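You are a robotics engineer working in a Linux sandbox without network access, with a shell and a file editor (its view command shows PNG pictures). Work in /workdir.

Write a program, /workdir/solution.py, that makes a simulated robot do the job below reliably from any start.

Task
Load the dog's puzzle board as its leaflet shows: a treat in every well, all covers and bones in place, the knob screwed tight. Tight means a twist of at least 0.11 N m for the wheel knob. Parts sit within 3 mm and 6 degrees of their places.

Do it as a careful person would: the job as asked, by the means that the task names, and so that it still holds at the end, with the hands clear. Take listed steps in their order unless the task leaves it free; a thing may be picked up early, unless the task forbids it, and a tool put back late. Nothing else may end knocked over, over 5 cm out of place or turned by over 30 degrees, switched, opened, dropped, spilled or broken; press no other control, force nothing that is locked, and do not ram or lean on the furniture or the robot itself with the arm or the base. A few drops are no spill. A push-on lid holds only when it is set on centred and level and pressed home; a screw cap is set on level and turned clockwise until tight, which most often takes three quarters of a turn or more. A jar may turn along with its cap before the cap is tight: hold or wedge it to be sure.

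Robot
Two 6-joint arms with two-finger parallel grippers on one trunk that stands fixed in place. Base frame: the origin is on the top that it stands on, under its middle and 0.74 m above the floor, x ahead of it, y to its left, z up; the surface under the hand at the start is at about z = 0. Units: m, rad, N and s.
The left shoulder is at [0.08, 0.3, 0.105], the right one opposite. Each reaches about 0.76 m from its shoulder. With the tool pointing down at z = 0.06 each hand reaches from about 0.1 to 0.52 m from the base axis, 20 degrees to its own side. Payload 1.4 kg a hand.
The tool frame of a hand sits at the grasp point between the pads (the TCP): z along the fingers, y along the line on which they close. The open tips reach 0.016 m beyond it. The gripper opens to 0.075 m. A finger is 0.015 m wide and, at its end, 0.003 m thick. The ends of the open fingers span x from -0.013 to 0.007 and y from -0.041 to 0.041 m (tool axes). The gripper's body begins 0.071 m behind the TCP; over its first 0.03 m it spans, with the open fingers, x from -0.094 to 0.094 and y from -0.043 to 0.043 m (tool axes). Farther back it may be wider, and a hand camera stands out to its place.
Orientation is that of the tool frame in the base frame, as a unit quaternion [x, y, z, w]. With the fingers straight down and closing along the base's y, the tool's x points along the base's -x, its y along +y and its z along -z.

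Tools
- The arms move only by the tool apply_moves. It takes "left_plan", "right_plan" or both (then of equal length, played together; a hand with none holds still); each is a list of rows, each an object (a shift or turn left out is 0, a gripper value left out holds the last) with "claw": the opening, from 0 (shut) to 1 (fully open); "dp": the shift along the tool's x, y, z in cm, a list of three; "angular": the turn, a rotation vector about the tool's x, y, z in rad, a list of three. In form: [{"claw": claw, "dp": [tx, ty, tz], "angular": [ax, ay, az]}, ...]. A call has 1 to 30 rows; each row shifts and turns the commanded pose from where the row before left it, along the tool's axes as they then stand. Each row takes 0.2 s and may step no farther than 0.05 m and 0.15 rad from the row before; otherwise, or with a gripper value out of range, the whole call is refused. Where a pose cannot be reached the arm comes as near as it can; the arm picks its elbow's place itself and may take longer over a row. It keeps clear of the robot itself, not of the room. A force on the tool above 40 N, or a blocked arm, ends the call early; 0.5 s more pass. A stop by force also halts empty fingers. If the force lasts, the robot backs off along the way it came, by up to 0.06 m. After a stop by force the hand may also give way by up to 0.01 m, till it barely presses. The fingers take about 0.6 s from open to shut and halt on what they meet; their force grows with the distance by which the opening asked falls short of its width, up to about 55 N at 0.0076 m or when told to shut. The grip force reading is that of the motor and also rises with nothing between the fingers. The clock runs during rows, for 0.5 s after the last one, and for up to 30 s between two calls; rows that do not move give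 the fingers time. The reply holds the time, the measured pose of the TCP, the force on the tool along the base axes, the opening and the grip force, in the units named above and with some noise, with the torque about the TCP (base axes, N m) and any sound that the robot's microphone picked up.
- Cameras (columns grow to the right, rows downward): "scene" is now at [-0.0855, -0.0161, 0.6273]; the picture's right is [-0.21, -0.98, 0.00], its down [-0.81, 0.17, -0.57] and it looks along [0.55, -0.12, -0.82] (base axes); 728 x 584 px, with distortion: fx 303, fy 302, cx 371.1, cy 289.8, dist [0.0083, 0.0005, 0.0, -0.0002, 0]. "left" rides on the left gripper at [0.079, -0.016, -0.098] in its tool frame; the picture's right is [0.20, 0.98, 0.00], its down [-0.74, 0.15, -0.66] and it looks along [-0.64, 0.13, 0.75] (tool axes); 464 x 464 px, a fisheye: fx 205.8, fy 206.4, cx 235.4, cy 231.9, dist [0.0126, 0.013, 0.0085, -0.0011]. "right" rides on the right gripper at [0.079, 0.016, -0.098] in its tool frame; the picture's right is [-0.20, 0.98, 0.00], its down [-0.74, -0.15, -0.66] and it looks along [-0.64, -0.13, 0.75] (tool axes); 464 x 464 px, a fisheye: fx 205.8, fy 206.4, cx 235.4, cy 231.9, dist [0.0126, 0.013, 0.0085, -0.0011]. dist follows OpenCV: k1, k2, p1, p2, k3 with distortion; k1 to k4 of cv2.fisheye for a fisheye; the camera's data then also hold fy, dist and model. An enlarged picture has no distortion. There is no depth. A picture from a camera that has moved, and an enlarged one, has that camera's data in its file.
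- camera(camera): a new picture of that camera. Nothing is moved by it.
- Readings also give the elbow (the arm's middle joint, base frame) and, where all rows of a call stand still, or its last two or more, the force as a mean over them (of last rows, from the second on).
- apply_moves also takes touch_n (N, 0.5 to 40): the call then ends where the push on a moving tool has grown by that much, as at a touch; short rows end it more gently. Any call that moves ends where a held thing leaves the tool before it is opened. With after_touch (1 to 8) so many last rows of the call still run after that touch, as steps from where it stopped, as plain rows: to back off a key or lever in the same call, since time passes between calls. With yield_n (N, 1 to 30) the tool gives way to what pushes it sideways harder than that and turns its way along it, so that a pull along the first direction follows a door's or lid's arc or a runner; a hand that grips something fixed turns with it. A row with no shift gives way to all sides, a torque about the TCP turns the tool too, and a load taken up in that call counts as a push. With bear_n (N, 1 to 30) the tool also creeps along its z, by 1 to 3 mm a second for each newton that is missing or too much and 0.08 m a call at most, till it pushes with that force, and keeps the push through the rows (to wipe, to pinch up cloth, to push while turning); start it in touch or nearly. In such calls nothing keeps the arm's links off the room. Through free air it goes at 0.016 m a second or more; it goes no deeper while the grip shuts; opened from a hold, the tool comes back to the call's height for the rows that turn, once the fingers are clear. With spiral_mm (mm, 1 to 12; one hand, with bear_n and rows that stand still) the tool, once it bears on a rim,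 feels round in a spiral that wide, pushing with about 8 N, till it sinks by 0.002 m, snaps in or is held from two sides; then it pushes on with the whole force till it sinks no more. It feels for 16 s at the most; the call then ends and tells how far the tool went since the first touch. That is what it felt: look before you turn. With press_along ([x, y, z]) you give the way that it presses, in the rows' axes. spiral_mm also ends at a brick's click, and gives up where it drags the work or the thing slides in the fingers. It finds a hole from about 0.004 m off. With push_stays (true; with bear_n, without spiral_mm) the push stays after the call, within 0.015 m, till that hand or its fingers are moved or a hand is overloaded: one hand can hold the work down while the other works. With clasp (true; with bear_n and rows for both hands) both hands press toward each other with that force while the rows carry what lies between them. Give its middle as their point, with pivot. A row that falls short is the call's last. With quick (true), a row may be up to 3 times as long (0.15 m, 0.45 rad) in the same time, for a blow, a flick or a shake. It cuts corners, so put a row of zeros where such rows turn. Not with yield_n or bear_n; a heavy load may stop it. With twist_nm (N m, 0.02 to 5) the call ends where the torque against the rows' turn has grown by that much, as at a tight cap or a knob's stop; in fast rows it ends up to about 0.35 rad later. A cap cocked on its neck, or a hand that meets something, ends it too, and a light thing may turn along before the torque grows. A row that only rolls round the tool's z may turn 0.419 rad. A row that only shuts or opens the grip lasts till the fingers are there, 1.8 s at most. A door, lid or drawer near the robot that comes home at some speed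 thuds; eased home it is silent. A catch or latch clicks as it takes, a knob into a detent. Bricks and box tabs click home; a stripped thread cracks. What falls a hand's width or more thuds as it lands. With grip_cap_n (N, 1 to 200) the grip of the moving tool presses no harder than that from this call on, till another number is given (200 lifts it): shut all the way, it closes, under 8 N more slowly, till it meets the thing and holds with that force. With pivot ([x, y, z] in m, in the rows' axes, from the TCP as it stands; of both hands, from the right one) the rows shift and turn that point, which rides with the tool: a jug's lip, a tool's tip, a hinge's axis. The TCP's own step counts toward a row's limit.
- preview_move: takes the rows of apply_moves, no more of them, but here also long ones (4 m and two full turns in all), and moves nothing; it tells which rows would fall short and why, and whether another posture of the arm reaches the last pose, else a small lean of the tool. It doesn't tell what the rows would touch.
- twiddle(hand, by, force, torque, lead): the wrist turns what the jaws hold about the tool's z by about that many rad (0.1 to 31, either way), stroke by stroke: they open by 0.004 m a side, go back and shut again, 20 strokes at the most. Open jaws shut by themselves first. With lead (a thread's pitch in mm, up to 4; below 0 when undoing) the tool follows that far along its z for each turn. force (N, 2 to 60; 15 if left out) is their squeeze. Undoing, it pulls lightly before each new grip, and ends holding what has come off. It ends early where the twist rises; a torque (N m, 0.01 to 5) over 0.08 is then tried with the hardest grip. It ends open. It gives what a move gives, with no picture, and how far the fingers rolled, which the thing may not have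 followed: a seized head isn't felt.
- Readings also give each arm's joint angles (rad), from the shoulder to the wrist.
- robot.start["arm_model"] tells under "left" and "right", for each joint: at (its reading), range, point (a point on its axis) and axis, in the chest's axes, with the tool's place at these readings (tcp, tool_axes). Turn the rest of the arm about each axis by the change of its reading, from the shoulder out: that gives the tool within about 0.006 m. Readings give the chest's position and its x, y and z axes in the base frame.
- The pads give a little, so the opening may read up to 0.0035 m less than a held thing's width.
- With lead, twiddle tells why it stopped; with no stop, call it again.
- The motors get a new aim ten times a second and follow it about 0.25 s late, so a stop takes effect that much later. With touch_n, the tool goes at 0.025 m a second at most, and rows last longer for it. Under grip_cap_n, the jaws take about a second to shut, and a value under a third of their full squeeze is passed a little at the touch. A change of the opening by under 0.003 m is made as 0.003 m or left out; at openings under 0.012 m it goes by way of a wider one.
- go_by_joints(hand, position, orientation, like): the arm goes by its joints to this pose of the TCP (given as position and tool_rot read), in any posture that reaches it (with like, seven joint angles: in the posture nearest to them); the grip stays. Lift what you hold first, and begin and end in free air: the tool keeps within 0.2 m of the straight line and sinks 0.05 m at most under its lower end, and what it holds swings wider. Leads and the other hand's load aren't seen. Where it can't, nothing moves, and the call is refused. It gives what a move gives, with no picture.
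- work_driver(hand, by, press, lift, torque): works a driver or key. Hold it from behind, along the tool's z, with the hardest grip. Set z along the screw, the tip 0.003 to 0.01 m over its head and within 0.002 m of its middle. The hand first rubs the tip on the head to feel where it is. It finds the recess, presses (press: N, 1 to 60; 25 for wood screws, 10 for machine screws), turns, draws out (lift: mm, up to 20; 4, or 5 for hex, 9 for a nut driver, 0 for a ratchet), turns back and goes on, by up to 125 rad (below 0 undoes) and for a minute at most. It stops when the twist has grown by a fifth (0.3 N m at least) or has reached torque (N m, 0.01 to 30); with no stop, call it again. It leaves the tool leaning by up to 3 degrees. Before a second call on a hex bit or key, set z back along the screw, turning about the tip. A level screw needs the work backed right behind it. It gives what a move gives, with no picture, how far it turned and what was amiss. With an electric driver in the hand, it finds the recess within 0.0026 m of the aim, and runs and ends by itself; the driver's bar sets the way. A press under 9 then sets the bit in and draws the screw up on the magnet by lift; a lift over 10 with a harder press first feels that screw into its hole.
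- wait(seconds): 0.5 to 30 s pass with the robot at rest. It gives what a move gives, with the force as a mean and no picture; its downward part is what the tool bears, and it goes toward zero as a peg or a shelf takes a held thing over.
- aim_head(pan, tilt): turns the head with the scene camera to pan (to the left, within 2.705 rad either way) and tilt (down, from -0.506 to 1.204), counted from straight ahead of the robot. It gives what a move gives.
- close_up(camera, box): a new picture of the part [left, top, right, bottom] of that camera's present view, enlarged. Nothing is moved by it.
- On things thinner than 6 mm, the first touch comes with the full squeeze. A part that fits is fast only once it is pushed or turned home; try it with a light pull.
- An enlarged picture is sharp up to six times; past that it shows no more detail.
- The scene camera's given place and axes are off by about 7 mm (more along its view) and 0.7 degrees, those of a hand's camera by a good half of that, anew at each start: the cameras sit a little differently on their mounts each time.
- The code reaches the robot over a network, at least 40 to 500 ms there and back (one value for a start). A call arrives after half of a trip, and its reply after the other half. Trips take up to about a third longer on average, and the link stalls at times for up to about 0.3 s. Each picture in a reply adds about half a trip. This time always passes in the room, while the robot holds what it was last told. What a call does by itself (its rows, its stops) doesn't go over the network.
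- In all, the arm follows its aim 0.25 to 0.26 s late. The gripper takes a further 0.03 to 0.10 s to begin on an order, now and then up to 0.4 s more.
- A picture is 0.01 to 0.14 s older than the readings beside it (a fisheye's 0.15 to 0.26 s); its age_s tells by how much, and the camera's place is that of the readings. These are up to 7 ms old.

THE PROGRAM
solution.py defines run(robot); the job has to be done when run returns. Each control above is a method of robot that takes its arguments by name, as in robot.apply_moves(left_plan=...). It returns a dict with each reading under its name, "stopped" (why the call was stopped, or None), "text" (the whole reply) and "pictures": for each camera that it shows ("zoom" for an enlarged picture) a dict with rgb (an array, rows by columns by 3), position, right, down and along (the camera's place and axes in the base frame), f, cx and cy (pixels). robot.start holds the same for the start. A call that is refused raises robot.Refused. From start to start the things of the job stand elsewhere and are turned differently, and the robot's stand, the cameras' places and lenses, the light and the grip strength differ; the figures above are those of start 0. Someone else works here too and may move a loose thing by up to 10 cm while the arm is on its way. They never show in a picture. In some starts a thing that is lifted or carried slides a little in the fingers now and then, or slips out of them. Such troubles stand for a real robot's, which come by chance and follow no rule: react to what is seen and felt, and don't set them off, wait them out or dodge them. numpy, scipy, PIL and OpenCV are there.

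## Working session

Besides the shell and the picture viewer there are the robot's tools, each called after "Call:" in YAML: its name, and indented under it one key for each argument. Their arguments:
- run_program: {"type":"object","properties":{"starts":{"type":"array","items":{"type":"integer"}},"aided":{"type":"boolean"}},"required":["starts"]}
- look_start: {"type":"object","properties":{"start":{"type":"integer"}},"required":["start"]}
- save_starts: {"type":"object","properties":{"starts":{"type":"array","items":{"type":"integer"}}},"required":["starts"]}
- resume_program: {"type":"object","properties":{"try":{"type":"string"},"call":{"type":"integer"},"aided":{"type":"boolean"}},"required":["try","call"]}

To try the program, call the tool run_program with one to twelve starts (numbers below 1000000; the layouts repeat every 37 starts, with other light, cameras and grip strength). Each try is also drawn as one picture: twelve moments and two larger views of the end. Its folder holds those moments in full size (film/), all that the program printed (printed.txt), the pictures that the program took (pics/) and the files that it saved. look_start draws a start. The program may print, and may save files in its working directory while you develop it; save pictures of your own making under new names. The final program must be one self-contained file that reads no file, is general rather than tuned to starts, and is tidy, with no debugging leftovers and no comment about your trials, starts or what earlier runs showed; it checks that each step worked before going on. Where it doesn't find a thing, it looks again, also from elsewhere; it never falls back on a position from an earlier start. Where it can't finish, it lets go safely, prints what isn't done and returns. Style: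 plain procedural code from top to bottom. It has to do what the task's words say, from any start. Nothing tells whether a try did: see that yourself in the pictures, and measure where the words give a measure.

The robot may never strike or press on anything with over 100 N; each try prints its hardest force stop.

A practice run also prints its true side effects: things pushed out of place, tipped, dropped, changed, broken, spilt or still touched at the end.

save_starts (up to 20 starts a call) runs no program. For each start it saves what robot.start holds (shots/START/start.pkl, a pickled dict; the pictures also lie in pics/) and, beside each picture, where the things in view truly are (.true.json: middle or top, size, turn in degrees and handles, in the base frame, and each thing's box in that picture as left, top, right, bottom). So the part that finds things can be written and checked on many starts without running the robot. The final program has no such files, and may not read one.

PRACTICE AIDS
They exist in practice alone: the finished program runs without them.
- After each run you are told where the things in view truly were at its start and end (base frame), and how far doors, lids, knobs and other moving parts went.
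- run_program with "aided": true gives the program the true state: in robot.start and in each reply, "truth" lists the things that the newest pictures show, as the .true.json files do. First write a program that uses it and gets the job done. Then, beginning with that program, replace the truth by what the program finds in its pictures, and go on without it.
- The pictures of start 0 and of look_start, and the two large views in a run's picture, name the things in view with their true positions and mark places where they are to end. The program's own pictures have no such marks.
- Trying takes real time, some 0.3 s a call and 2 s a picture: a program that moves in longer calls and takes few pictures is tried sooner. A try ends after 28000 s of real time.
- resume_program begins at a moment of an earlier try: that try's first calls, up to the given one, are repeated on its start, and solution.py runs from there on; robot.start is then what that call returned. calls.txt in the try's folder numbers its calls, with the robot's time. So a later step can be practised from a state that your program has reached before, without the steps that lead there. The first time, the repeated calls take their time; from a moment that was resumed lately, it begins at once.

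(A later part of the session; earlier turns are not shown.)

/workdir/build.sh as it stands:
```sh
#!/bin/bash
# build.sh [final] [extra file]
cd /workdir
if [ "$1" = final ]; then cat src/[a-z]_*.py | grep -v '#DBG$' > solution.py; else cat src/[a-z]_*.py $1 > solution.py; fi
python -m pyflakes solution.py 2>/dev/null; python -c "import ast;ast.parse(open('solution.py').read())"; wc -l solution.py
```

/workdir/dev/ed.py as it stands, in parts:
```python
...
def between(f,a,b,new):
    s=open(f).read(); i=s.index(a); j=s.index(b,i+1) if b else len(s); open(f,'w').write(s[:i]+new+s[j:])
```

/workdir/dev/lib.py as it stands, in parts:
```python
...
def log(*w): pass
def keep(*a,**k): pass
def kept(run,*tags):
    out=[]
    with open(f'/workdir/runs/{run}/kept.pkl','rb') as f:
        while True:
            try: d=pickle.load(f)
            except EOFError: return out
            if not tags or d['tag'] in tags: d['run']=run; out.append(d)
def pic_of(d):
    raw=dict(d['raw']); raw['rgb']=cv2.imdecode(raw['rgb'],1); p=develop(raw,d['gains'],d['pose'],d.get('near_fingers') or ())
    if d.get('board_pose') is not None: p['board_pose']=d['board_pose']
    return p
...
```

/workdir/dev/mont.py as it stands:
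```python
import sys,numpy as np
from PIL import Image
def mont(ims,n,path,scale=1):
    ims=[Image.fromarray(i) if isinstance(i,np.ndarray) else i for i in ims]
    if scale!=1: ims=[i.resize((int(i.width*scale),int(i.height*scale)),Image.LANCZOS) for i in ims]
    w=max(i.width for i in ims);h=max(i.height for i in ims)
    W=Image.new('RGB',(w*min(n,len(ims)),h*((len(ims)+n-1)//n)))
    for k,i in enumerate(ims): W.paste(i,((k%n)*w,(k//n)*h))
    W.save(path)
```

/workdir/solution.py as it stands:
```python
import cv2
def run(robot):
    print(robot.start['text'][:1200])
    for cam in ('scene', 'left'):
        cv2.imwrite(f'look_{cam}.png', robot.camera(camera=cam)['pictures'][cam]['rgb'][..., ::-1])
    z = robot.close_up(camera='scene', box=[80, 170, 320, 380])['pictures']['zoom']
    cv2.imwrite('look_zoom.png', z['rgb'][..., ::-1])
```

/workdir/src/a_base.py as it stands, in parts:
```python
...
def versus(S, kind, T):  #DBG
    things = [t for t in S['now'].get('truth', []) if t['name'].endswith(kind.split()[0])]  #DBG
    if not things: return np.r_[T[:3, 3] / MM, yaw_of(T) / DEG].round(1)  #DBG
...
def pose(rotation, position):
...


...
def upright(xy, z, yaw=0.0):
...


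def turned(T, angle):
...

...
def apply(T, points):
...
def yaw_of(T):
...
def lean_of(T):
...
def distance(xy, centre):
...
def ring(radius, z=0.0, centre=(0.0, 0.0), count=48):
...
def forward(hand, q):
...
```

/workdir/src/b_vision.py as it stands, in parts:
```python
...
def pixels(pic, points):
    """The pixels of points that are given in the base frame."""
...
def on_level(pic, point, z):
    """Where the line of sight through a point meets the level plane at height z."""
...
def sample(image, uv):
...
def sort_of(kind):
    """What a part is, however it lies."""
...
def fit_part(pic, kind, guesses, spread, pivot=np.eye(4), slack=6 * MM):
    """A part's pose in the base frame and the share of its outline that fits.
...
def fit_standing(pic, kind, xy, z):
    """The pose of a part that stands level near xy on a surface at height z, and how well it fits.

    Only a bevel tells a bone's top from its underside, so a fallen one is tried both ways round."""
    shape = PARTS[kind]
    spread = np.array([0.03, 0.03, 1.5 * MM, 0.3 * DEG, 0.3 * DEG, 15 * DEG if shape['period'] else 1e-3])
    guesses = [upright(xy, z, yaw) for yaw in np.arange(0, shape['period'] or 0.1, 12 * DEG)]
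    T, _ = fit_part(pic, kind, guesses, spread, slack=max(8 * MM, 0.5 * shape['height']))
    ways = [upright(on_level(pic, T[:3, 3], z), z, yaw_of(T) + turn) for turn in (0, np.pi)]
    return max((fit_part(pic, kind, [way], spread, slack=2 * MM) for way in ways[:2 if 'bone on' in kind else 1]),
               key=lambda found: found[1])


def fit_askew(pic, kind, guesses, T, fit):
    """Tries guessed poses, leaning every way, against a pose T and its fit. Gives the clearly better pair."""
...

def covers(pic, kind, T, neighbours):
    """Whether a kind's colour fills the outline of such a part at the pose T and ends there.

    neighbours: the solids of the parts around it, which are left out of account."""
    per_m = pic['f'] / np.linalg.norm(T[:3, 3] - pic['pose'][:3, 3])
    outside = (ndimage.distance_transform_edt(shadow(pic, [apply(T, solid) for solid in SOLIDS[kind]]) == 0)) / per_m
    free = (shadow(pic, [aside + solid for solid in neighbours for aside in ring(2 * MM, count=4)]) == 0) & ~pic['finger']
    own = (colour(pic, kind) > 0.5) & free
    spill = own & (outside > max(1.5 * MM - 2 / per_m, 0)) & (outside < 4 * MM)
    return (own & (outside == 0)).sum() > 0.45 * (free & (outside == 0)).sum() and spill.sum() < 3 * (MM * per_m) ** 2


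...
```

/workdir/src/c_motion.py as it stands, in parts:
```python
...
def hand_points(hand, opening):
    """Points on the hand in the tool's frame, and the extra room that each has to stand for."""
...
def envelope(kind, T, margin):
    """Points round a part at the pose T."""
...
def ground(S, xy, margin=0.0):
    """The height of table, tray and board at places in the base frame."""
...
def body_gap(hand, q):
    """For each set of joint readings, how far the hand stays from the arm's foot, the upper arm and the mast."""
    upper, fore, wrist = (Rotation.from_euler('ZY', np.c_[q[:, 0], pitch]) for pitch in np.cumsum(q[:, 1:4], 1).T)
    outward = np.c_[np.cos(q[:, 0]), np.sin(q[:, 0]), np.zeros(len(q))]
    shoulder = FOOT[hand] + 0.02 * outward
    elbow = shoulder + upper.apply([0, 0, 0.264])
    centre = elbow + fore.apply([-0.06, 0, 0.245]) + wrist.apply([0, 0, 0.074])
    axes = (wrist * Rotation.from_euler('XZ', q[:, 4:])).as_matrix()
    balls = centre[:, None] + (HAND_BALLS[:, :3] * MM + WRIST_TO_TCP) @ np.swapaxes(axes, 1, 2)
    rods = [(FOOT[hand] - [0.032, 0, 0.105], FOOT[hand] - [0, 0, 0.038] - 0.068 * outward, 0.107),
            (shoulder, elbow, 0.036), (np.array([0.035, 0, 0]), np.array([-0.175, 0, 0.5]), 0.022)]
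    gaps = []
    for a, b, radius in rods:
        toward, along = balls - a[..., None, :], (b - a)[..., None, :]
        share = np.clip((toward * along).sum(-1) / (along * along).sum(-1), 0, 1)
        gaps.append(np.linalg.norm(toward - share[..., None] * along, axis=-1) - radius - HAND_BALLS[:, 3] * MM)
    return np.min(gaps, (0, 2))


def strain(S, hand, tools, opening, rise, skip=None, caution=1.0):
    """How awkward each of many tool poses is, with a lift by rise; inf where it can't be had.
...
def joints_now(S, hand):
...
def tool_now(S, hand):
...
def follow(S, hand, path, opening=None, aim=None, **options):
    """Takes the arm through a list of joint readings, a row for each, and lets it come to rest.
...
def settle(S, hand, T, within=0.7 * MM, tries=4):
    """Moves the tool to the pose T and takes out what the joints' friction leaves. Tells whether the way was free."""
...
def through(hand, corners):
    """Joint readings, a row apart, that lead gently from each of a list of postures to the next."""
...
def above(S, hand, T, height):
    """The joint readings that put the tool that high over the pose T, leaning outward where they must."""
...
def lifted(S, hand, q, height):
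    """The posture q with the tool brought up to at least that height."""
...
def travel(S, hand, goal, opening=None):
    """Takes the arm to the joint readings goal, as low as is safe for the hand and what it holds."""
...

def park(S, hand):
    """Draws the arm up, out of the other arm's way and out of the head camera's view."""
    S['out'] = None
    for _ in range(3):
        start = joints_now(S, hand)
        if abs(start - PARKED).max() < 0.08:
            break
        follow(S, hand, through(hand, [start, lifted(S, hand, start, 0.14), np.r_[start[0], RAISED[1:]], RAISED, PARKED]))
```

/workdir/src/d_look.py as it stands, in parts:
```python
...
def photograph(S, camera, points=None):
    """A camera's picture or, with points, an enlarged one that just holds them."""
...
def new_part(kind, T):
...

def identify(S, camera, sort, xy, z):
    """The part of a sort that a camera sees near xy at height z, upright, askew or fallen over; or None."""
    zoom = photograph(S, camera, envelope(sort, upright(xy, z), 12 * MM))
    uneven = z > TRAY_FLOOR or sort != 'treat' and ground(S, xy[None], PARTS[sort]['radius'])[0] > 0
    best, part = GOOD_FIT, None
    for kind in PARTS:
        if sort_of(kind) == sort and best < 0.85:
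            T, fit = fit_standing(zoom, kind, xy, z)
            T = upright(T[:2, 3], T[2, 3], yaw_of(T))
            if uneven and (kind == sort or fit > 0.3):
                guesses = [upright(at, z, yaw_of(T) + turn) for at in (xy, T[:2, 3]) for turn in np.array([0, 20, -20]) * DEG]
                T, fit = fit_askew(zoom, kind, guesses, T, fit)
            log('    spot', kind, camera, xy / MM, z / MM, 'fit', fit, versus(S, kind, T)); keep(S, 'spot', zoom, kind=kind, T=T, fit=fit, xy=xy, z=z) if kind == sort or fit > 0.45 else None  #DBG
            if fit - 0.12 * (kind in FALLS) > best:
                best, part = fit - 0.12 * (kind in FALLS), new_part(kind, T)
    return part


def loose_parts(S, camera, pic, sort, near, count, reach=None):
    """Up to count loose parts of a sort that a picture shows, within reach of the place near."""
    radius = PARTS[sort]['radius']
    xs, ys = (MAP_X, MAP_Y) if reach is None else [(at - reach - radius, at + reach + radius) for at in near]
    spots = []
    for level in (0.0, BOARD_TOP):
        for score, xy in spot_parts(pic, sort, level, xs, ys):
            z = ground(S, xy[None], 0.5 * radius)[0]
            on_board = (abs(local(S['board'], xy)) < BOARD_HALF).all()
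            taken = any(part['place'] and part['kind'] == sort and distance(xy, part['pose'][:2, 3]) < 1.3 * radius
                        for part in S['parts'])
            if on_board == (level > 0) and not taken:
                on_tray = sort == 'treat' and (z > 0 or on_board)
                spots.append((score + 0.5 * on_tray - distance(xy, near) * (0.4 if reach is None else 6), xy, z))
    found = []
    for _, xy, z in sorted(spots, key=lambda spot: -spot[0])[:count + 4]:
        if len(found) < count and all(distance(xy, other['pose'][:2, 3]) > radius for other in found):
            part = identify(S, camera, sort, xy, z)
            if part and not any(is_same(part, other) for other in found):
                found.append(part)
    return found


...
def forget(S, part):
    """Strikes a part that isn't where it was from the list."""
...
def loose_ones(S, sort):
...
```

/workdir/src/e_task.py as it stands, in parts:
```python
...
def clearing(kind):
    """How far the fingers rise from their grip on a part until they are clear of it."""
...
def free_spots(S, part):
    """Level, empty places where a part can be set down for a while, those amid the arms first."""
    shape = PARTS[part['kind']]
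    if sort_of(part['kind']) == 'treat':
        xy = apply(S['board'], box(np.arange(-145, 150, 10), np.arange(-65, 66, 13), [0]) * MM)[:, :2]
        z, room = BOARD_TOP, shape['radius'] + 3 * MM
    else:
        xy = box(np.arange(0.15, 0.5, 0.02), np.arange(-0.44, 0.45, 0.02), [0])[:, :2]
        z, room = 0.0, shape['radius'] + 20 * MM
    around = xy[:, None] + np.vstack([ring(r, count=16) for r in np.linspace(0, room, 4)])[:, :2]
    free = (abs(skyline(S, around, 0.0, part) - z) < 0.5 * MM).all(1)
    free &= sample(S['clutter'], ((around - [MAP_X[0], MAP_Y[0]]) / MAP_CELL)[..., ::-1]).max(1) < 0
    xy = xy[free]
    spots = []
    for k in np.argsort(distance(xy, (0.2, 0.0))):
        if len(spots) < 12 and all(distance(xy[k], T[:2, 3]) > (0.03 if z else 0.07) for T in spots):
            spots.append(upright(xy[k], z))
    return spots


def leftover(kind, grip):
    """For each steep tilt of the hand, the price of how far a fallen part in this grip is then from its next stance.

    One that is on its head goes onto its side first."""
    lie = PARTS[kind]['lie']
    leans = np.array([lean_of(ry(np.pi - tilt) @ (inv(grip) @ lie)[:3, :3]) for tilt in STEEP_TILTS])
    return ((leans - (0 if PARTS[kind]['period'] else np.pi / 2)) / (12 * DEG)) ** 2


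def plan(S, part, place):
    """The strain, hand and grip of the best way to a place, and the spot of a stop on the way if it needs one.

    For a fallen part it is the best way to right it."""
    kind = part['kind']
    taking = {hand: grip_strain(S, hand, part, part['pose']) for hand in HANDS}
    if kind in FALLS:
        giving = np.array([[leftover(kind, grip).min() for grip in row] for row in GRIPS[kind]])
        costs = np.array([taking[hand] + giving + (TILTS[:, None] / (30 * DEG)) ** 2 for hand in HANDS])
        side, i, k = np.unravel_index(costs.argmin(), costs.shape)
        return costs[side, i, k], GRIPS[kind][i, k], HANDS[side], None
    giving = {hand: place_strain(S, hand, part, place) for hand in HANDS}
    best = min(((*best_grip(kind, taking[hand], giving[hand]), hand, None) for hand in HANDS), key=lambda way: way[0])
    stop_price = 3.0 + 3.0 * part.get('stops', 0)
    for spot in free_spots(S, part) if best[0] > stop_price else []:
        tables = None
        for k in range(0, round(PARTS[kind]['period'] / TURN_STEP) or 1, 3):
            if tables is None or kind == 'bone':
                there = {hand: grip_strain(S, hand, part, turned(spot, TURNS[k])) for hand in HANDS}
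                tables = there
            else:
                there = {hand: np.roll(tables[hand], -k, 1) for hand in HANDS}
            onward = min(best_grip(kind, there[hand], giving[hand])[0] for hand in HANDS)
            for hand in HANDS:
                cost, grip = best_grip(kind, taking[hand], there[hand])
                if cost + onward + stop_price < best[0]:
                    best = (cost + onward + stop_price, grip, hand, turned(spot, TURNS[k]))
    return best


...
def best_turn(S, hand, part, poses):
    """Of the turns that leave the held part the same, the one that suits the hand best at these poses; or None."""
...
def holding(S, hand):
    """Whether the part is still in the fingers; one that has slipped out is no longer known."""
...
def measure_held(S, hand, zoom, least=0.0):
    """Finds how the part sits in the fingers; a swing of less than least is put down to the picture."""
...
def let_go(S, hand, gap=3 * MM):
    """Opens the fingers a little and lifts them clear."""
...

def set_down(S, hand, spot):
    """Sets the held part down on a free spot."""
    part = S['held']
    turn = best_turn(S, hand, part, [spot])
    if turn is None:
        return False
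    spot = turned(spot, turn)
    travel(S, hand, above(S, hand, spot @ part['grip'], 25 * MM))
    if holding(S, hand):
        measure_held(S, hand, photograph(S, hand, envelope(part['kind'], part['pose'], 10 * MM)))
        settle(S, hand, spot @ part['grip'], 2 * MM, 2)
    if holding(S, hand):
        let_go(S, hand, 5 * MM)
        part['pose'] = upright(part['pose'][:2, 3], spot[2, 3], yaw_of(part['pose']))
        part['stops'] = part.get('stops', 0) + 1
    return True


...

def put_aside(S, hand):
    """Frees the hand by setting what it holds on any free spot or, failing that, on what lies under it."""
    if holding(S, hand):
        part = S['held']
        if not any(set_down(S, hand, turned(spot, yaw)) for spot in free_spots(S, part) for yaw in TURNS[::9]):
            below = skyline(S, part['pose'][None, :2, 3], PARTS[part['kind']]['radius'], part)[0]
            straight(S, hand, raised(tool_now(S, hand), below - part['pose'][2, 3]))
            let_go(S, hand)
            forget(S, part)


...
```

```bash
cd /workdir && cat dev/lib.py && cat dev/show2.py && cat dev/exp9.py && cat dev/brief.sh dev/events.sh && ls runs | tail -30 && ls dev
```

```text
import sys,glob; sys.path.insert(0,'/workdir/dev')
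exec(''.join(open(f).read() for f in sorted(glob.glob('/workdir/src/[a-z]_*.py'))))
from mont import mont
np.set_printoptions(linewidth=220,suppress=True,precision=2)
def log(*w): pass
def keep(*a,**k): pass
def kept(run,*tags):
    out=[]
    with open(f'/workdir/runs/{run}/kept.pkl','rb') as f:
        while True:
            try: d=pickle.load(f)
            except EOFError: return out
            if not tags or d['tag'] in tags: d['run']=run; out.append(d)
def pic_of(d):
    raw=dict(d['raw']); raw['rgb']=cv2.imdecode(raw['rgb'],1); p=develop(raw,d['gains'],d['pose'],d.get('near_fingers') or ())
    if d.get('board_pose') is not None: p['board_pose']=d['board_pose']
    return p
def dots(im,uv,c):
    for u in uv: cv2.circle(im,tuple(int(round(x)) for x in u),0,c,1)
def draw(pic,kind,P,reach=3,text=''):
    im=np.clip(pic['rgb'],0,255).astype(np.uint8).copy(); T=inv(pic['pose'])@P
    _,uv,n=part_outline(pic,kind,T); pts,seen,n,w=part_edges(pic,kind,T,reach)
    dots(im,uv,(0,255,255)); dots(im,seen,(255,255,0)); cv2.putText(im,text,(5,20),0,.6,(255,255,255),2)
    return im
def drawb(pic,T,text=''):
    im=np.clip(pic['rgb'],0,255).astype(np.uint8).copy()
    if T is not None: dots(im,board_outline(pic,T)[1],(0,255,255)); dots(im,board_edges(pic,T,2)[1],(255,0,0))
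    cv2.putText(im,text,(5,20),0,.6,(255,255,255),2); return im
import zlib
def state(run,n): return pickle.loads(zlib.decompress(open(f'/workdir/runs/{run}/states/{n}','rb').read()))
# show2.py run:tags:kind:first:count ...
import sys; sys.path.insert(0,'/workdir/dev')
from lib import *
ims=[]
for a in sys.argv[1:]:
    run,tags,kind,first,count=a.split(':')
    for d in [d for d in kept(run,*tags.split(',')) if d['n']>=int(first) and (kind=='any' or d.get('kind')==kind)][:int(count)]:
        p=pic_of(d)
        if 'kind' in d: ims.append(draw(p,d['kind'],d['T'],3,f"{run[4:]} {d['tag']} {d['n']} {d['fit']:.2f}"))
        else: ims.append(drawb(p,d.get('board'),f"{run[4:]} {d['tag']} {d['n']}"))
ims=[cv2.resize(im,(464,464*im.shape[0]//im.shape[1])) for im in ims]
cols=4 if len(ims)>6 else 3
H=max(im.shape[0] for im in ims); out=np.zeros((H*((len(ims)+cols-1)//cols),464*cols,3),np.uint8)
for k,im in enumerate(ims): out[H*(k//cols):H*(k//cols)+im.shape[0],464*(k%cols):464*(k%cols+1)]=im
cv2.imwrite('/workdir/pics/show.png',out[...,::-1]); print(len(ims))


def tip_over(S, part, turns=None, sign=None):
    global leftover
    kind = part['kind']
    costs = np.array([grip_strain(S, hand, part, part['pose']) for hand in HANDS])
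    costs += np.where(abs(TILTS) > 28 * DEG, (36 * DEG - abs(TILTS)) / (3 * DEG), np.inf)[:, None]
    if turns is not None: costs += np.where(abs(np.sin(TURNS - turns)) < 0.01, 0, np.inf)
    if sign: costs += np.where(GRIPS[kind][..., 0, 2] * sign > 0, 0, np.inf)
    side, i, k = np.unravel_index(costs.argmin(), costs.shape)
    if not np.isfinite(costs.min()): log('TIP impossible', kind); return
    hand, grip = HANDS[side], GRIPS[kind][i, k]
    log('TIP', kind, hand, TILTS[i] / DEG, TURNS[k] / DEG, costs.min())
    travel(S, hand, above(S, hand, part['pose'] @ grip, LOOK), FULL_OPENING)
    if not find_again(S, hand, part) or not take_hold(S, hand, part, grip): return
    withdraw(S, hand, clearing(kind))
    real = leftover
    leftover = lambda kind, g: (46 + np.sign(TILTS[i]) * STEEP_TILTS / DEG) / 3
    PARTS[kind].setdefault('lie', np.eye(4))
    stand_up(S, hand)
    leftover = real
    put_aside(S, hand)


def truth_of(S, sort):
    log('TRUTH', [(np.round(np.array(t['centre']) / MM), np.round(np.array(t['size']) / MM)) for t in S['now'].get('truth', []) if t['name'].endswith(sort)][:2 if sort != 'treat' else 7])


def run(robot):
    S = dict(robot=robot, now=robot.start, errors={hand: ERRORS_MEAN.copy() for hand in HANDS}, places=places(),
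             shunned={hand: [] for hand in HANDS}, board=None, parts=[], held=None, out=None, tight=False,
             dice=np.random.default_rng(0))
    prepare(S)
    for sort, turns, twice in (('cup', None, 0), ('bone', 0, 0), ('slider', 0, 0), ('knob', None, 0), ('treat', None, 0), ('bone', np.pi / 2, 0),
                               ('slider', np.pi / 2, 0), ('knob', None, 1), ('cup', None, 1)):
        checkpoint(S, 'EXP ' + sort)
        place = next(p for p in S['places'] if p['kind'] == sort)
        ups = sorted([p for p in loose_ones(S, sort) if p['kind'] == sort], key=lambda p: min(distance(p['pose'][:2, 3], (0.3, y)) for y in (-0.25, 0.25)))
        if not ups: continue
        tip_over(S, ups[0], turns)
        survey(S)
        fallen = [p for p in loose_ones(S, sort) if p['kind'] in FALLS]
        if twice and fallen:
            tip_over(S, fallen[0], None, 1)
            survey(S)
        for _ in range(5):
            fallen = [p for p in loose_ones(S, sort) if p['kind'] in FALLS]
            log('STATE', [p['kind'] for p in loose_ones(S, sort)], 'missing', missing(S, sort))
            if not fallen: break
            try: attempt(S, place)
            except Unfinished as e: log('UNFINISHED', e); break
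            if missing(S, sort): survey(S)
    park(S, S['out']) if S['out'] else None
    log('END', S['now']['time_s'], time.process_time())
#!/bin/bash
# brief.sh run from-pattern [lines]
sed -n "/^$2/,\$p" /workdir/runs/$1/log.txt | grep -v "settle\|      miss\|\[ spot\|\[ near\|\[ held\|\[ check\|      board [0-9]\|spot .* scene" | cut -c1-${4:-140} | head -${3:-100}
#!/bin/bash
# events.sh run
for d in /workdir/runs/$1_start*; do echo "== ${d##*/}: $(awk '/ time [0-9.]* call/{sub(/ time.*/,""); name=$0; n[name]++; if(n[name]==2) printf "%s", ""} /LOST|MOVED|STUCK|NOT SEATED|BLOCKED|NO GRIP|STOPPED|UNFINISHED|TEXT/{s=$0; gsub(/ +/," ",s); printf "\n   %s:%s", name, substr(s,1,'${2:-110}')} END{printf "\n   rounds:"; for(k in n) if(n[k]>1 && k!="audit") printf " %s x%d", k, n[k]}' $d/log.txt | uniq -c | sed 's/^ *1 //' )"; done
014_start0
015_start0
016_start0
017_start0
017_start1
017_start11
017_start2
017_start3
017_start4
017_start5
017_start6
018_start0
018_start1
018_start10
018_start11
018_start12
018_start13
018_start2
018_start3
018_start5
018_start7
018_start8
018_start9
019_start10
020_start1
020_start10
021_start0
021_start13
021_start3
022_start13
askew.py
ba.py
brief.sh
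chk.py
col.py
coll.py
coll2.py
coll3.py
coll4.py
coll5.py
ed.py
events.sh
exp2.py
exp3.py
exp4.py
exp5.py
exp6.py
exp7.py
exp8.py
exp9.py
fing.py
fr.py
fr2.py
held_eval.py
hz.py
kfit.py
kfit2.py
kin.py
leaf.py
lib.py
mont.py
offplan.py
offsurvey.py
rect.py
refit.py
region.py
replan.py
rigid_eval.py
shape.py
shape2.py
shape3.py
show.py
show2.py
slider_eval.py
slip1.py
spot_eval.py
t1.py
t2.py
t3.py
top.py
vis0.py
wall.py
wcol.py
wtest.py
wtest2.py
zc.py
```

```bash
cd /workdir && cat > /tmp/t.py <<'EOF'
import sys; sys.path.insert(0,'/workdir/dev')
from lib import *
def other_gap(hand,q):
    upper, fore, wrist = (Rotation.from_euler('ZY', np.c_[q[:, 0], pitch]) for pitch in np.cumsum(q[:, 1:4], 1).T)
    outward = np.c_[np.cos(q[:, 0]), np.sin(q[:, 0]), np.zeros(len(q))]
    shoulder = FOOT[hand] + 0.02 * outward
    elbow = shoulder + upper.apply([0, 0, 0.264])
    centre = elbow + fore.apply([-0.06, 0, 0.245]) + wrist.apply([0, 0, 0.074])
    axes = (wrist * Rotation.from_euler('XZ', q[:, 4:])).as_matrix()
    balls = centre[:, None] + (HAND_BALLS[:, :3] * MM + WRIST_TO_TCP) @ np.swapaxes(axes, 1, 2)
    o=FOOT[hand]*[1,-1,1]
    rods=[(o-[0.032,0,0.105],o-[0.068,0,0.038],0.107),(o+[0.02,0,0],o+[-0.129,0,0.218],0.036),(o-[0,0,0.105],o+[0.02,0,0],0.06)]
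    out=[]
    for a,b,radius in rods:
        toward, along = balls - a[..., None, :], (b - a)[..., None, :]
        share = np.clip((toward * along).sum(-1) / (along * along).sum(-1), 0, 1)
        out.append((np.linalg.norm(toward - share[..., None] * along, axis=-1) - radius - HAND_BALLS[:, 3] * MM)[0]/MM)
    print(hand, centre, forward(hand,q[0])[:3,3]); print(np.array(out)); print('own',body_gap(hand,q)/MM)
other_gap('right',np.array([[1.71,.87,1.01,1.38,.78,-1.34]]))
other_gap('left',np.array([[-1.61,.81,1.12,1.16,-.79,1.52]]))
EOF
python /tmp/t.py; grep -n "BLOCKED\|STOPPED" runs/021_start*/log.txt | head -20
python - <<'EOF'
import sys; sys.path.insert(0,'/workdir/dev')
from lib import *
for r in ('021_start0','021_start3','021_start13'):
    for d in kept(r,'spot','near'):
        if 'knob' in d['kind']: print(r,d['tag'],d['n'],d['kind'],d.get('hand'),round(d['fit'],2))
EOF
```

```text
right [[-0.    0.16  0.18]] [0.14 0.16 0.1 ]
[[ 41.88   4.97 -31.15  14.41  31.75 124.38  38.01  41.13  92.46  73.31  63.21  14.41 113.33 136.66  38.01 104.95]
 [ 53.62  38.08  32.61  82.05  36.09 113.03  67.73  18.57 123.38 123.63 132.82  82.05 149.4  131.4   67.73 120.22]
 [ 29.62  13.23   8.55  57.56  14.34 112.34  82.81 102.11  99.38  98.85 108.11  57.56 126.15 128.48  82.81 164.13]]
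own [41.66]
left [[ 0.04 -0.17  0.18]] [ 0.19 -0.17  0.1 ]
[[110.92  85.23  68.24  24.98 129.69 157.48  40.81  95.97  70.3   29.59 -11.32  24.98  62.54 146.98  40.81  34.76]
 [131.48 120.1  118.41  66.42 150.3  150.95  61.71 112.9   72.43  41.04  14.44  66.42  51.66 135.4   61.71   7.2 ]
 [107.48  95.79  93.72  41.92 126.3  136.64  62.25 139.37  48.43  16.99  -9.87  41.92  27.66 122.38  62.25  75.14]]
own [51.24]
runs/021_start0/log.txt:402:   BLOCKED [ -2.52   0.82 -11.34] [1.4, -1.8, 0.0] [66.56]
runs/021_start0/log.txt:475:   BLOCKED [ -0.68   0.72 -54.13] [0.1, -2.0, 3.4] [49.19]
runs/021_start13/log.txt:229:   STOPPED apply_moves 319.8 stopped in row 6 (left hand): the force on the tool passed its limit at 40 N (the readings are from after the stop); the commanded pose is now the measured one
runs/021_start13/log.txt:430:   BLOCKED [ -0.94   1.98 -11.66] [3.6, -0.2, 8.1] [54.53]
runs/021_start3/log.txt:191:   BLOCKED [ -1.2    0.63 -52.68] [0.2, -1.5, 2.7] [40.43]
021_start0 spot 12 knob None 0.99
021_start0 spot 56 knob None 0.99
021_start0 spot 77 knob None 0.99
021_start0 spot 98 knob None 1.0
021_start0 spot 119 knob None 0.99
021_start0 spot 140 knob None 0.99
021_start0 spot 161 knob None 0.99
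021_start0 spot 182 knob None 1.0
021_start0 spot 190 knob left 0.99
021_start0 near 191 knob left 0.93
021_start0 spot 203 knob None 0.94
021_start0 spot 224 knob None 0.94
021_start0 spot 245 knob None 0.95
021_start0 spot 266 knob None 0.94
021_start0 spot 287 knob None 0.95
021_start0 spot 307 knob None 0.95
021_start0 spot 327 knob None 0.96
021_start0 spot 347 knob None 0.94
021_start0 spot 367 knob None 0.94
021_start0 spot 375 knob left 0.55
021_start0 spot 375 knob on its head left 0.72
021_start0 spot 404 knob None 0.95
021_start0 spot 425 knob None 0.92
021_start0 spot 445 knob None 0.95
021_start0 spot 466 knob None 0.94
021_start3 spot 12 knob None 0.96
021_start3 spot 56 knob None 0.99
021_start3 spot 77 knob None 1.0
021_start3 spot 98 knob None 1.0
021_start3 spot 119 knob None 0.99
021_start13 spot 12 knob None 0.9
021_start13 spot 56 knob None 0.89
021_start13 spot 77 knob None 0.9
021_start13 spot 98 knob None 0.9
021_start13 spot 119 knob None 0.9
021_start13 spot 140 knob None 0.91
021_start13 spot 161 knob None 0.91
021_start13 spot 182 knob None 0.91
021_start13 spot 190 knob right 0.99
021_start13 near 191 knob right 0.93
021_start13 spot 203 knob None 0.92
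021_start13 spot 224 knob None 0.91
021_start13 spot 244 knob None 0.9
021_start13 spot 265 knob None 0.9
021_start13 spot 286 knob None 0.9
021_start13 spot 307 knob None 0.91
021_start13 spot 315 knob left 0.77
021_start13 spot 315 knob on its head left 0.73
021_start13 near 316 knob left 0.6
021_start13 spot 328 knob None 0.4
021_start13 spot 328 knob on its side None 0.88
021_start13 spot 336 knob left 0.28
021_start13 spot 336 knob on its side left 0.98
021_start13 near 337 knob on its side left 0.96
021_start13 spot 349 knob None 0.95
021_start13 spot 370 knob None 0.99
021_start13 spot 390 knob None 0.98
021_start13 spot 411 knob None 0.9
```

```bash
cd /workdir/dev && python show2.py 021_start0:spot:knob:182:3 "021_start0:spot:knob on its head:375:1" 021_start0:spot:knob:404:1 021_start13:spot:knob:190:2 021_start13:spot:knob:315:1 021_start13:near:knob:316:1 021_start13:spot:knob:349:3
```

```text
12
```

View /workdir/pics/show.png

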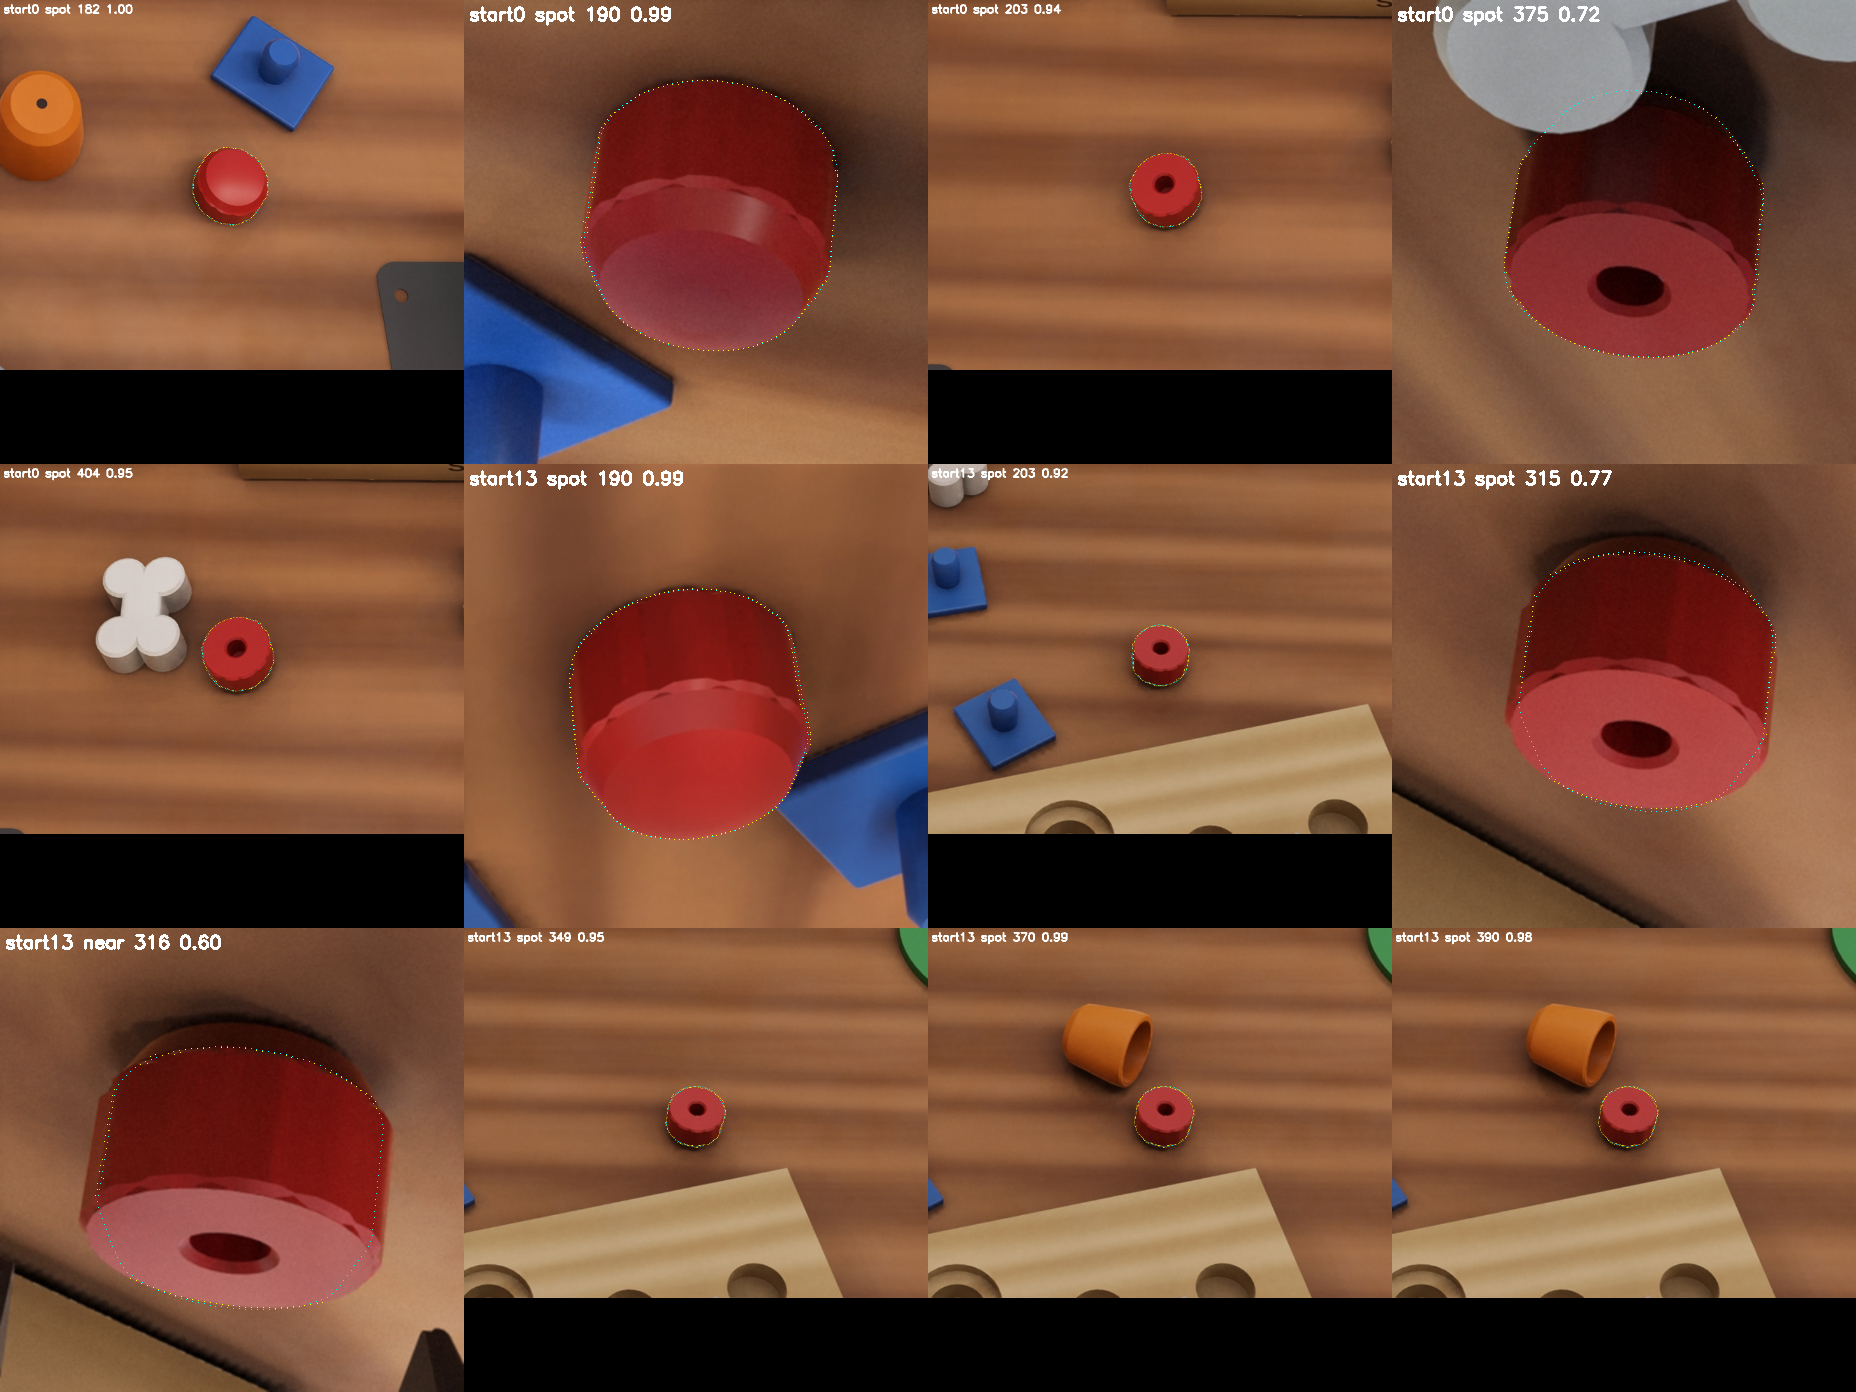

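```bash
cd /workdir/dev && python show2.py "021_start13:spot,near:knob on its side:328:3" "021_start13:spot,near:treat on its side:0:3" && sed -n '/^EXP knob/,$p' ../runs/021_start13/log.txt | grep -v "spot .* scene\|\[ \|  miss\|settle" | sed -n '/^EXP knob/,/^EXP cup/p' | cut -c1-160 | tail -42
```

```text
6
    travel left risk 0.0 height 0.14 in 0.0
  board from head 0.98
  survey board vs [-11.5, -1.4, 0.0, -1.9] tray [435. 375.] 114.0
  walls (np.float64(-0.8), np.float64(0.545000000000001))
  survey found {'treat': 7, 'wheel': 1, 'knob': 1, 'cup': 2, 'slider': 1, 'bone': 2, 'slider on its end': 1}
STATE ['slider', 'slider on its end'] missing 0
    travel left risk 26.31 height 0.06 in 0.5
    gripped 39.7 17.3
   stand up slider on its end 14.87 at [350.   109.33  28.34] lean 46.27 tilt 46.0
    travel left risk 0.0 height 0.09 in 0.0
  board from head 0.98
  survey board vs [-11.5, -1.4, 0.0, -1.9] tray [435. 375.] 114.0
  walls (np.float64(-0.8), np.float64(0.545000000000001))
  survey found {'treat': 7, 'wheel': 1, 'knob': 1, 'cup': 2, 'slider': 2, 'bone': 2}
STATE ['slider', 'slider'] missing 0
EXP knob time 659.5 call 480
TIP knob left 35.0 230.0 0.33
    travel left risk 19.46 height 0.06 in 0.5
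    spot knob left [336.77 -67.13] 0.0 fit 0.77 vs [-17.3, -13.9, 0.0, 0.0]
    spot knob on its side left [336.77 -67.13] 0.0 fit 0.42 vs [-13.8, -8.0, -0.8, 22.7]
    spot knob on its head left [336.77 -67.13] 0.0 fit 0.73 vs [-13.0, -7.0, 0.1, 0.0]
    near look 0.6 [-1.14 -2.05  0.1 ] vs [-18.4, -15.9, 0.1, 0.0]
    gripped 29.6 17.0
   stand up knob 0.0 at [393.97 -73.13  28.43] lean 81.1 tilt 46.0
    travel left risk 0.0 height 0.09 in 0.0
  board from head 0.98
  survey board vs [-11.5, -1.4, 0.0, -1.9] tray [435. 375.] 114.0
  walls (np.float64(-0.8), np.float64(0.545000000000001))
  survey found {'treat': 7, 'wheel': 1, 'knob': 0, 'cup': 2, 'slider': 2, 'bone': 2, 'knob on its side': 1}
TIP knob on its side left -35.0 180.0 0.33
    travel left risk 18.33 height 0.06 in 0.5
    spot knob left [392.06 -78.77] 0.0 fit 0.28 vs [-9.5, -2.2, 10.1, 0.0]
    spot knob on its side left [392.06 -78.77] 0.0 fit 0.98 vs [-11.0, -4.9, 7.9, -89.3]
    near look 0.96 [1.43 1.16 0.85] vs [-9.6, -3.8, 8.8, -89.1]
    gripped 29.3 17.1
    travel left risk 0.0 height 0.09 in 0.0
  board from head 0.98
  survey board vs [-11.5, -1.4, 0.0, -1.9] tray [435. 375.] 114.0
  walls (np.float64(-0.8), np.float64(0.545000000000001))
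  survey found {'treat': 6, 'wheel': 1, 'knob': 1, 'cup': 2, 'slider': 2, 'bone': 2, 'treat on its side': 1}
STATE ['knob'] missing 0
EXP cup time 759.7 call 551
```

```bash
cd /workdir && cp -r src /tmp/src_021 && python - <<'EOF'
import sys; sys.path.insert(0,'dev'); from ed import *
sub(C,'''    """For each set of joint readings, how far the hand stays from the arm's foot, the upper arm and the mast."""''',
'''    """For each set of joint readings, how far the hand stays from the mast and from each arm's foot and upper arm."""''')
sub(C,'''    rods = [(FOOT[hand] - [0.032, 0, 0.105], FOOT[hand] - [0, 0, 0.038] - 0.068 * outward, 0.107),
            (shoulder, elbow, 0.036), (np.array([0.035, 0, 0]), np.array([-0.175, 0, 0.5]), 0.022)]
''','''    other = FOOT[hand] * [1, -1, 1]
    rods = [(np.array([0.035, 0, 0]), np.array([-0.175, 0, 0.5]), 0.022),
            (FOOT[hand] - [0.032, 0, 0.105], FOOT[hand] - [0, 0, 0.038] - 0.068 * outward, 0.107), (shoulder, elbow, 0.036),
            (other - [0.032, 0, 0.105], other - [0.068, 0, 0.038], 0.107), (other + [0.02, 0, 0], other + [-0.13, 0, 0.22], 0.036)]
''')
between(C,'def park(S, hand):',None,'''def park(S, hand):
    """Draws the arm up, out of the other arm's way and out of the head camera's view."""
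    for inward in np.array([70, 35, 0]) * DEG:
        if abs(joints_now(S, hand) - PARKED).max() < 0.08:
            break
        if -SIDE[hand] * joints_now(S, hand)[0] > inward + 5 * DEG:
            travel(S, hand, np.r_[-SIDE[hand] * inward, DRAWN_IN, 0, 0])
        start = joints_now(S, hand)
        follow(S, hand, through(hand, [start, lifted(S, hand, start, 0.14), np.r_[start[0], RAISED[1:]], RAISED, PARKED]))
    S['out'] = None


''')
sub(B,'''def covers(pic, kind, T, neighbours):''','''def hollow(pic, T):
    """Whether the dark threaded hole shows in the upper face of a knob that stands at the pose T."""
    core, face = (sample(pic['value'], pixels(pic, apply(T, ring(radius, PARTS['knob']['height'] - 1 * MM)))[None])
                  for radius in (2 * MM, 9 * MM))
    return np.percentile(core, 30) < 0.6 * np.percentile(face, 40)


def covers(pic, kind, T, neighbours):''')
between(D,'def identify(','def loose_parts(','''def identify(S, camera, sort, xy, z):
    """The part of a sort that a camera sees near xy at height z, upright, fallen over or askew; or None.

    To count as fallen it has to fit clearly better, unless it is known to lie so."""
    zoom = photograph(S, camera, envelope(sort, upright(xy, z), 12 * MM))
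    known = [part['kind'] for part in loose_ones(S, sort) if distance(xy, part['pose'][:2, 3]) < 2 * PARTS[sort]['radius']]
    poses, fits = {}, {}

    def merit(kind):
        return fits[kind] - 0.12 * (kind in FALLS and kind not in known)

    for kind in PARTS:
        if sort_of(kind) == sort and all(merit(other) < 0.85 for other in fits):
            T, fit = fit_standing(zoom, kind, xy, z)
            if kind in ('knob', 'knob on its head') and hollow(zoom, T) != (kind in FALLS):
                fit = 0.0
            poses[kind], fits[kind] = upright(T[:2, 3], T[2, 3], yaw_of(T)), fit
            log('    spot', kind, camera, xy / MM, z / MM, 'fit', fit, versus(S, kind, T)); keep(S, 'spot', zoom, kind=kind, T=T, fit=fit, xy=xy, z=z) if kind == sort or fit > 0.45 else None  #DBG
    best = max(fits, key=merit)
    if z > TRAY_FLOOR or sort != 'treat' and ground(S, xy[None], PARTS[sort]['radius'])[0] > 0:
        for kind in [best] if fits[best] > CLOSE_FIT else [kind for kind in fits if kind == sort or fits[kind] > 0.3]:
            T = poses[kind]
            guesses = [upright(at, z, yaw_of(T) + turn) for at in (xy, T[:2, 3]) for turn in np.array([0, 20, -20]) * DEG]
            poses[kind], fits[kind] = fit_askew(zoom, kind, guesses, T, fits[kind])
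            if poses[kind] is not T: log('    askew', kind, camera, fits[kind], lean_of(poses[kind]) / DEG, versus(S, kind, poses[kind])); keep(S, 'spot', zoom, kind=kind, T=poses[kind], fit=fits[kind], xy=xy, z=z)  #DBG
        best = max(fits, key=merit)
    return new_part(best, poses[best]) if merit(best) > GOOD_FIT else None


''')
sub(B,'''    Only a bevel tells a bone's top from its underside, so a fallen one is tried both ways round."""''',
'''    Only a bevel tells the top of a bone or knob from its underside, so a fallen one is tried both ways round."""''')
sub(B,'''    ways = [upright(on_level(pic, T[:3, 3], z), z, yaw_of(T) + turn) for turn in (0, np.pi)]
    return max((fit_part(pic, kind, [way], spread, slack=2 * MM) for way in ways[:2 if 'bone on' in kind else 1]),
               key=lambda found: found[1])
''','''    turns = [0, np.pi] if kind in ('bone on its side', 'bone on its end', 'knob on its side') else [0]
    ways = [upright(on_level(pic, T[:3, 3], z), z, yaw_of(T) + turn) for turn in turns]
    return max((fit_part(pic, kind, [way], spread, slack=2 * MM) for way in ways), key=lambda found: found[1])
''')
sub(E_,"z, room = 0.0, shape['radius'] + 20 * MM","z, room = 0.0, shape['radius'] + (35 * MM if part['kind'] in FALLS else 20 * MM)")
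between(E_,'def leftover(','def plan(','''def tippings(hand, kind, grip):
    """For each steep tilt, the tool's pose over a spot when a fallen part in this grip is let go, and its price.

    The part should then be near its next stance and fall little. One that is on its head goes onto its side first."""
    held = inv(grip)
    points, extra = hand_points(hand, PARTS[kind]['width'])
    tools, prices = [], []
    for tilt in STEEP_TILTS:
        R = ry(np.pi - tilt)
        touching = -((apply(held, np.vstack(SOLIDS[kind])) - PAD) @ R[2]).min()
        height = max(touching, (extra - (points - PAD) @ R[2]).max())
        lean = lean_of(R @ (held @ PARTS[kind]['lie'])[:3, :3]) - (0 if PARTS[kind]['period'] else np.pi / 2)
        tools.append(pose(R, [0, 0, height + 2.5 * MM] - R @ PAD))
        prices.append((lean / (12 * DEG)) ** 2 + ((height - touching) / (8 * MM)) ** 2)
    return np.array(tools), np.array(prices)


''')
sub(E_,"giving = np.array([[leftover(kind, grip).min() for grip in row] for row in GRIPS[kind]])",
 "giving = np.array([[tippings(HANDS[0], kind, grip)[1].min() for grip in row] for row in GRIPS[kind]])")
between(E_,'def set_down(','def put_aside(','''def lower_to(S, hand, tool):
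    """Lowers the hand to a pose. Tells whether it got there with the part still in its fingers."""
    if holding(S, hand):
        settle(S, hand, tool, 2 * MM, 2)
    return holding(S, hand) and np.linalg.norm((tool_now(S, hand) - tool)[:3, 3]) < 8 * MM


def set_down(S, hand, spot):
    """Sets the held part down on a free spot. Tells whether the hand is then empty."""
    part = S['held']
    turn = best_turn(S, hand, part, [spot])
    if turn is not None:
        spot = turned(spot, turn)
        travel(S, hand, above(S, hand, spot @ part['grip'], 25 * MM))
        if holding(S, hand):
            measure_held(S, hand, photograph(S, hand, envelope(part['kind'], part['pose'], 10 * MM)))
        if lower_to(S, hand, spot @ part['grip']):
            let_go(S, hand, 5 * MM)
            part['pose'] = upright(part['pose'][:2, 3], spot[2, 3], yaw_of(part['pose']))
            part['stops'] = part.get('stops', 0) + 1
    return S['held'] is None


def stand_up(S, hand):
    """Tips the fallen part in the fingers toward upright, low over a free spot, and lets it go there."""
    part = S['held']
    kind = part['kind']
    overs, prices = tippings(hand, kind, part['grip'])
    tools = np.reshape([turned(spot, yaw) @ overs for spot in free_spots(S, part) for yaw in TURNS[::3]], (-1, 4, 4))
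    costs = np.resize(prices, len(tools)) + strain(S, hand, tools, part['width'] + 2 * FINGER_GAP, clearing(kind), part)
    if np.isfinite(costs).any():
        tool = tools[costs.argmin()]
        log('   stand up', kind, costs.min(), 'at', tool[:3, 3] / MM, 'lean', lean_of(tool @ inv(part['grip']) @ PARTS[kind]['lie']) / DEG, 'tilt', 180 - lean_of(tool) / DEG)  #DBG
        travel(S, hand, above(S, hand, tool, 30 * MM))
        if lower_to(S, hand, tool):
            let_go(S, hand, FINGER_GAP)
            forget(S, part)


''')
s=open('dev/exp9.py').read()
s=s.replace("global leftover","global tippings").replace("real = leftover","real = tippings").replace("leftover = lambda kind, g: (46 + np.sign(TILTS[i]) * STEEP_TILTS / DEG) / 3","tippings = lambda h, kind, g: (real(h, kind, g)[0], (46 + np.sign(TILTS[i]) * STEEP_TILTS / DEG) / 3)").replace("leftover = real","tippings = real")
open('dev/exp9.py','w').write(s)
EOF
./build.sh && cat > /tmp/t.py <<'EOF'
import sys; sys.path.insert(0,'/workdir/dev')
from lib import *
for r in ('021_start0','021_start13','018_start1','018_start5','018_start9','018_start12','018_start7'):
    out=[]
    for d in kept(r,'spot','near'):
        if d['kind'] in ('knob','knob on its head'):
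            p=pic_of(d); T=d['T']
            core, face = (sample(p['value'], pixels(p, apply(T, ring(radius, 0.02)))[None]) for radius in (2 * MM, 9 * MM))
            out.append(f"{d['n']}{(d.get('hand') or 'S')[0]}:{np.percentile(core,30)/np.percentile(face,40):.2f}")
    print(r,*out)
t=time.time()
for kind in FALLS:
    g=np.array([[tippings('left',kind,grip)[1].min() for grip in row] for row in GRIPS[kind]])
    print(kind, g[:,0].round(1), round(time.time()-t,1))
EOF
python /tmp/t.py
```

```text
2195 solution.py
021_start0 12S:1.01 56S:1.01 77S:1.01 98S:1.01 119S:1.01 140S:1.01 161S:1.01 182S:1.01 190l:0.95 191l:0.96 203S:0.35 224S:0.35 245S:0.35 266S:0.35 287S:0.35 307S:0.35 327S:0.35 347S:0.35 367S:0.35 375l:0.73 375l:0.22 404S:0.35 425S:0.36 445S:0.36 466S:0.36
021_start13 12S:1.01 56S:1.01 77S:1.00 98S:1.00 119S:1.01 140S:1.01 161S:1.01 182S:1.01 190r:1.04 191r:0.93 203S:0.42 224S:0.42 244S:0.41 265S:0.41 286S:0.41 307S:0.42 315l:0.82 315l:0.29 316l:1.14 328S:1.14 336l:1.04 349S:0.51 370S:0.51 390S:0.50 411S:0.54
018_start1 12S:1.01 56S:1.01 138S:1.01 172r:1.07 173r:1.07
018_start5 12S:1.00 56S:1.00 127S:1.00 151S:1.00 183r:1.02 184r:1.03
018_start9 12S:1.02 60S:1.02 142S:1.01 197r:1.09 198r:1.02
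018_start12 12S:1.00 56S:1.00 132S:1.00 170r:1.01 171r:0.84 174l:1.02 175l:1.14
018_start7 12S:1.02 60S:1.02 144S:1.02 178r:1.01 179r:1.09
treat on its side [14.7 19.8 10.2 25.9  6.7 32.   4.5 37.8  3.1 44.1  1.6] 0.2
knob on its side [13.8 18.9  9.4 25.1  5.9 31.2  3.7 37.   2.5 43.4  1.6] 0.4
knob on its head [13.7  9.3  9.2  5.8  5.6  3.3  3.2  1.8  1.7  0.9  0.7] 0.6
cup on its side [18.8 25.  13.4 32.1  9.  39.1  5.8 45.6  3.7 52.6  2. ] 0.8
cup on its head [13.4  9.   9.   5.4  5.4  3.1  3.1  1.6  1.6  0.6  0.6] 0.9
slider on its side [39.1 47.8 31.2 57.5 24.2 66.7 18.9 75.1 14.9 84.  11.5] 1.1
slider on its end [45.6 55.  37.  65.3 29.3 75.1 23.4 84.  18.8 93.4 14.7] 1.3
bone on its side [13.4 18.8  9.  25.   5.5 31.2  3.2 37.   1.8 43.3  1.1] 1.5
bone on its end [13.4 18.8  9.  25.   5.4 31.2  3.1 37.   1.6 43.3  0.7] 1.7
```

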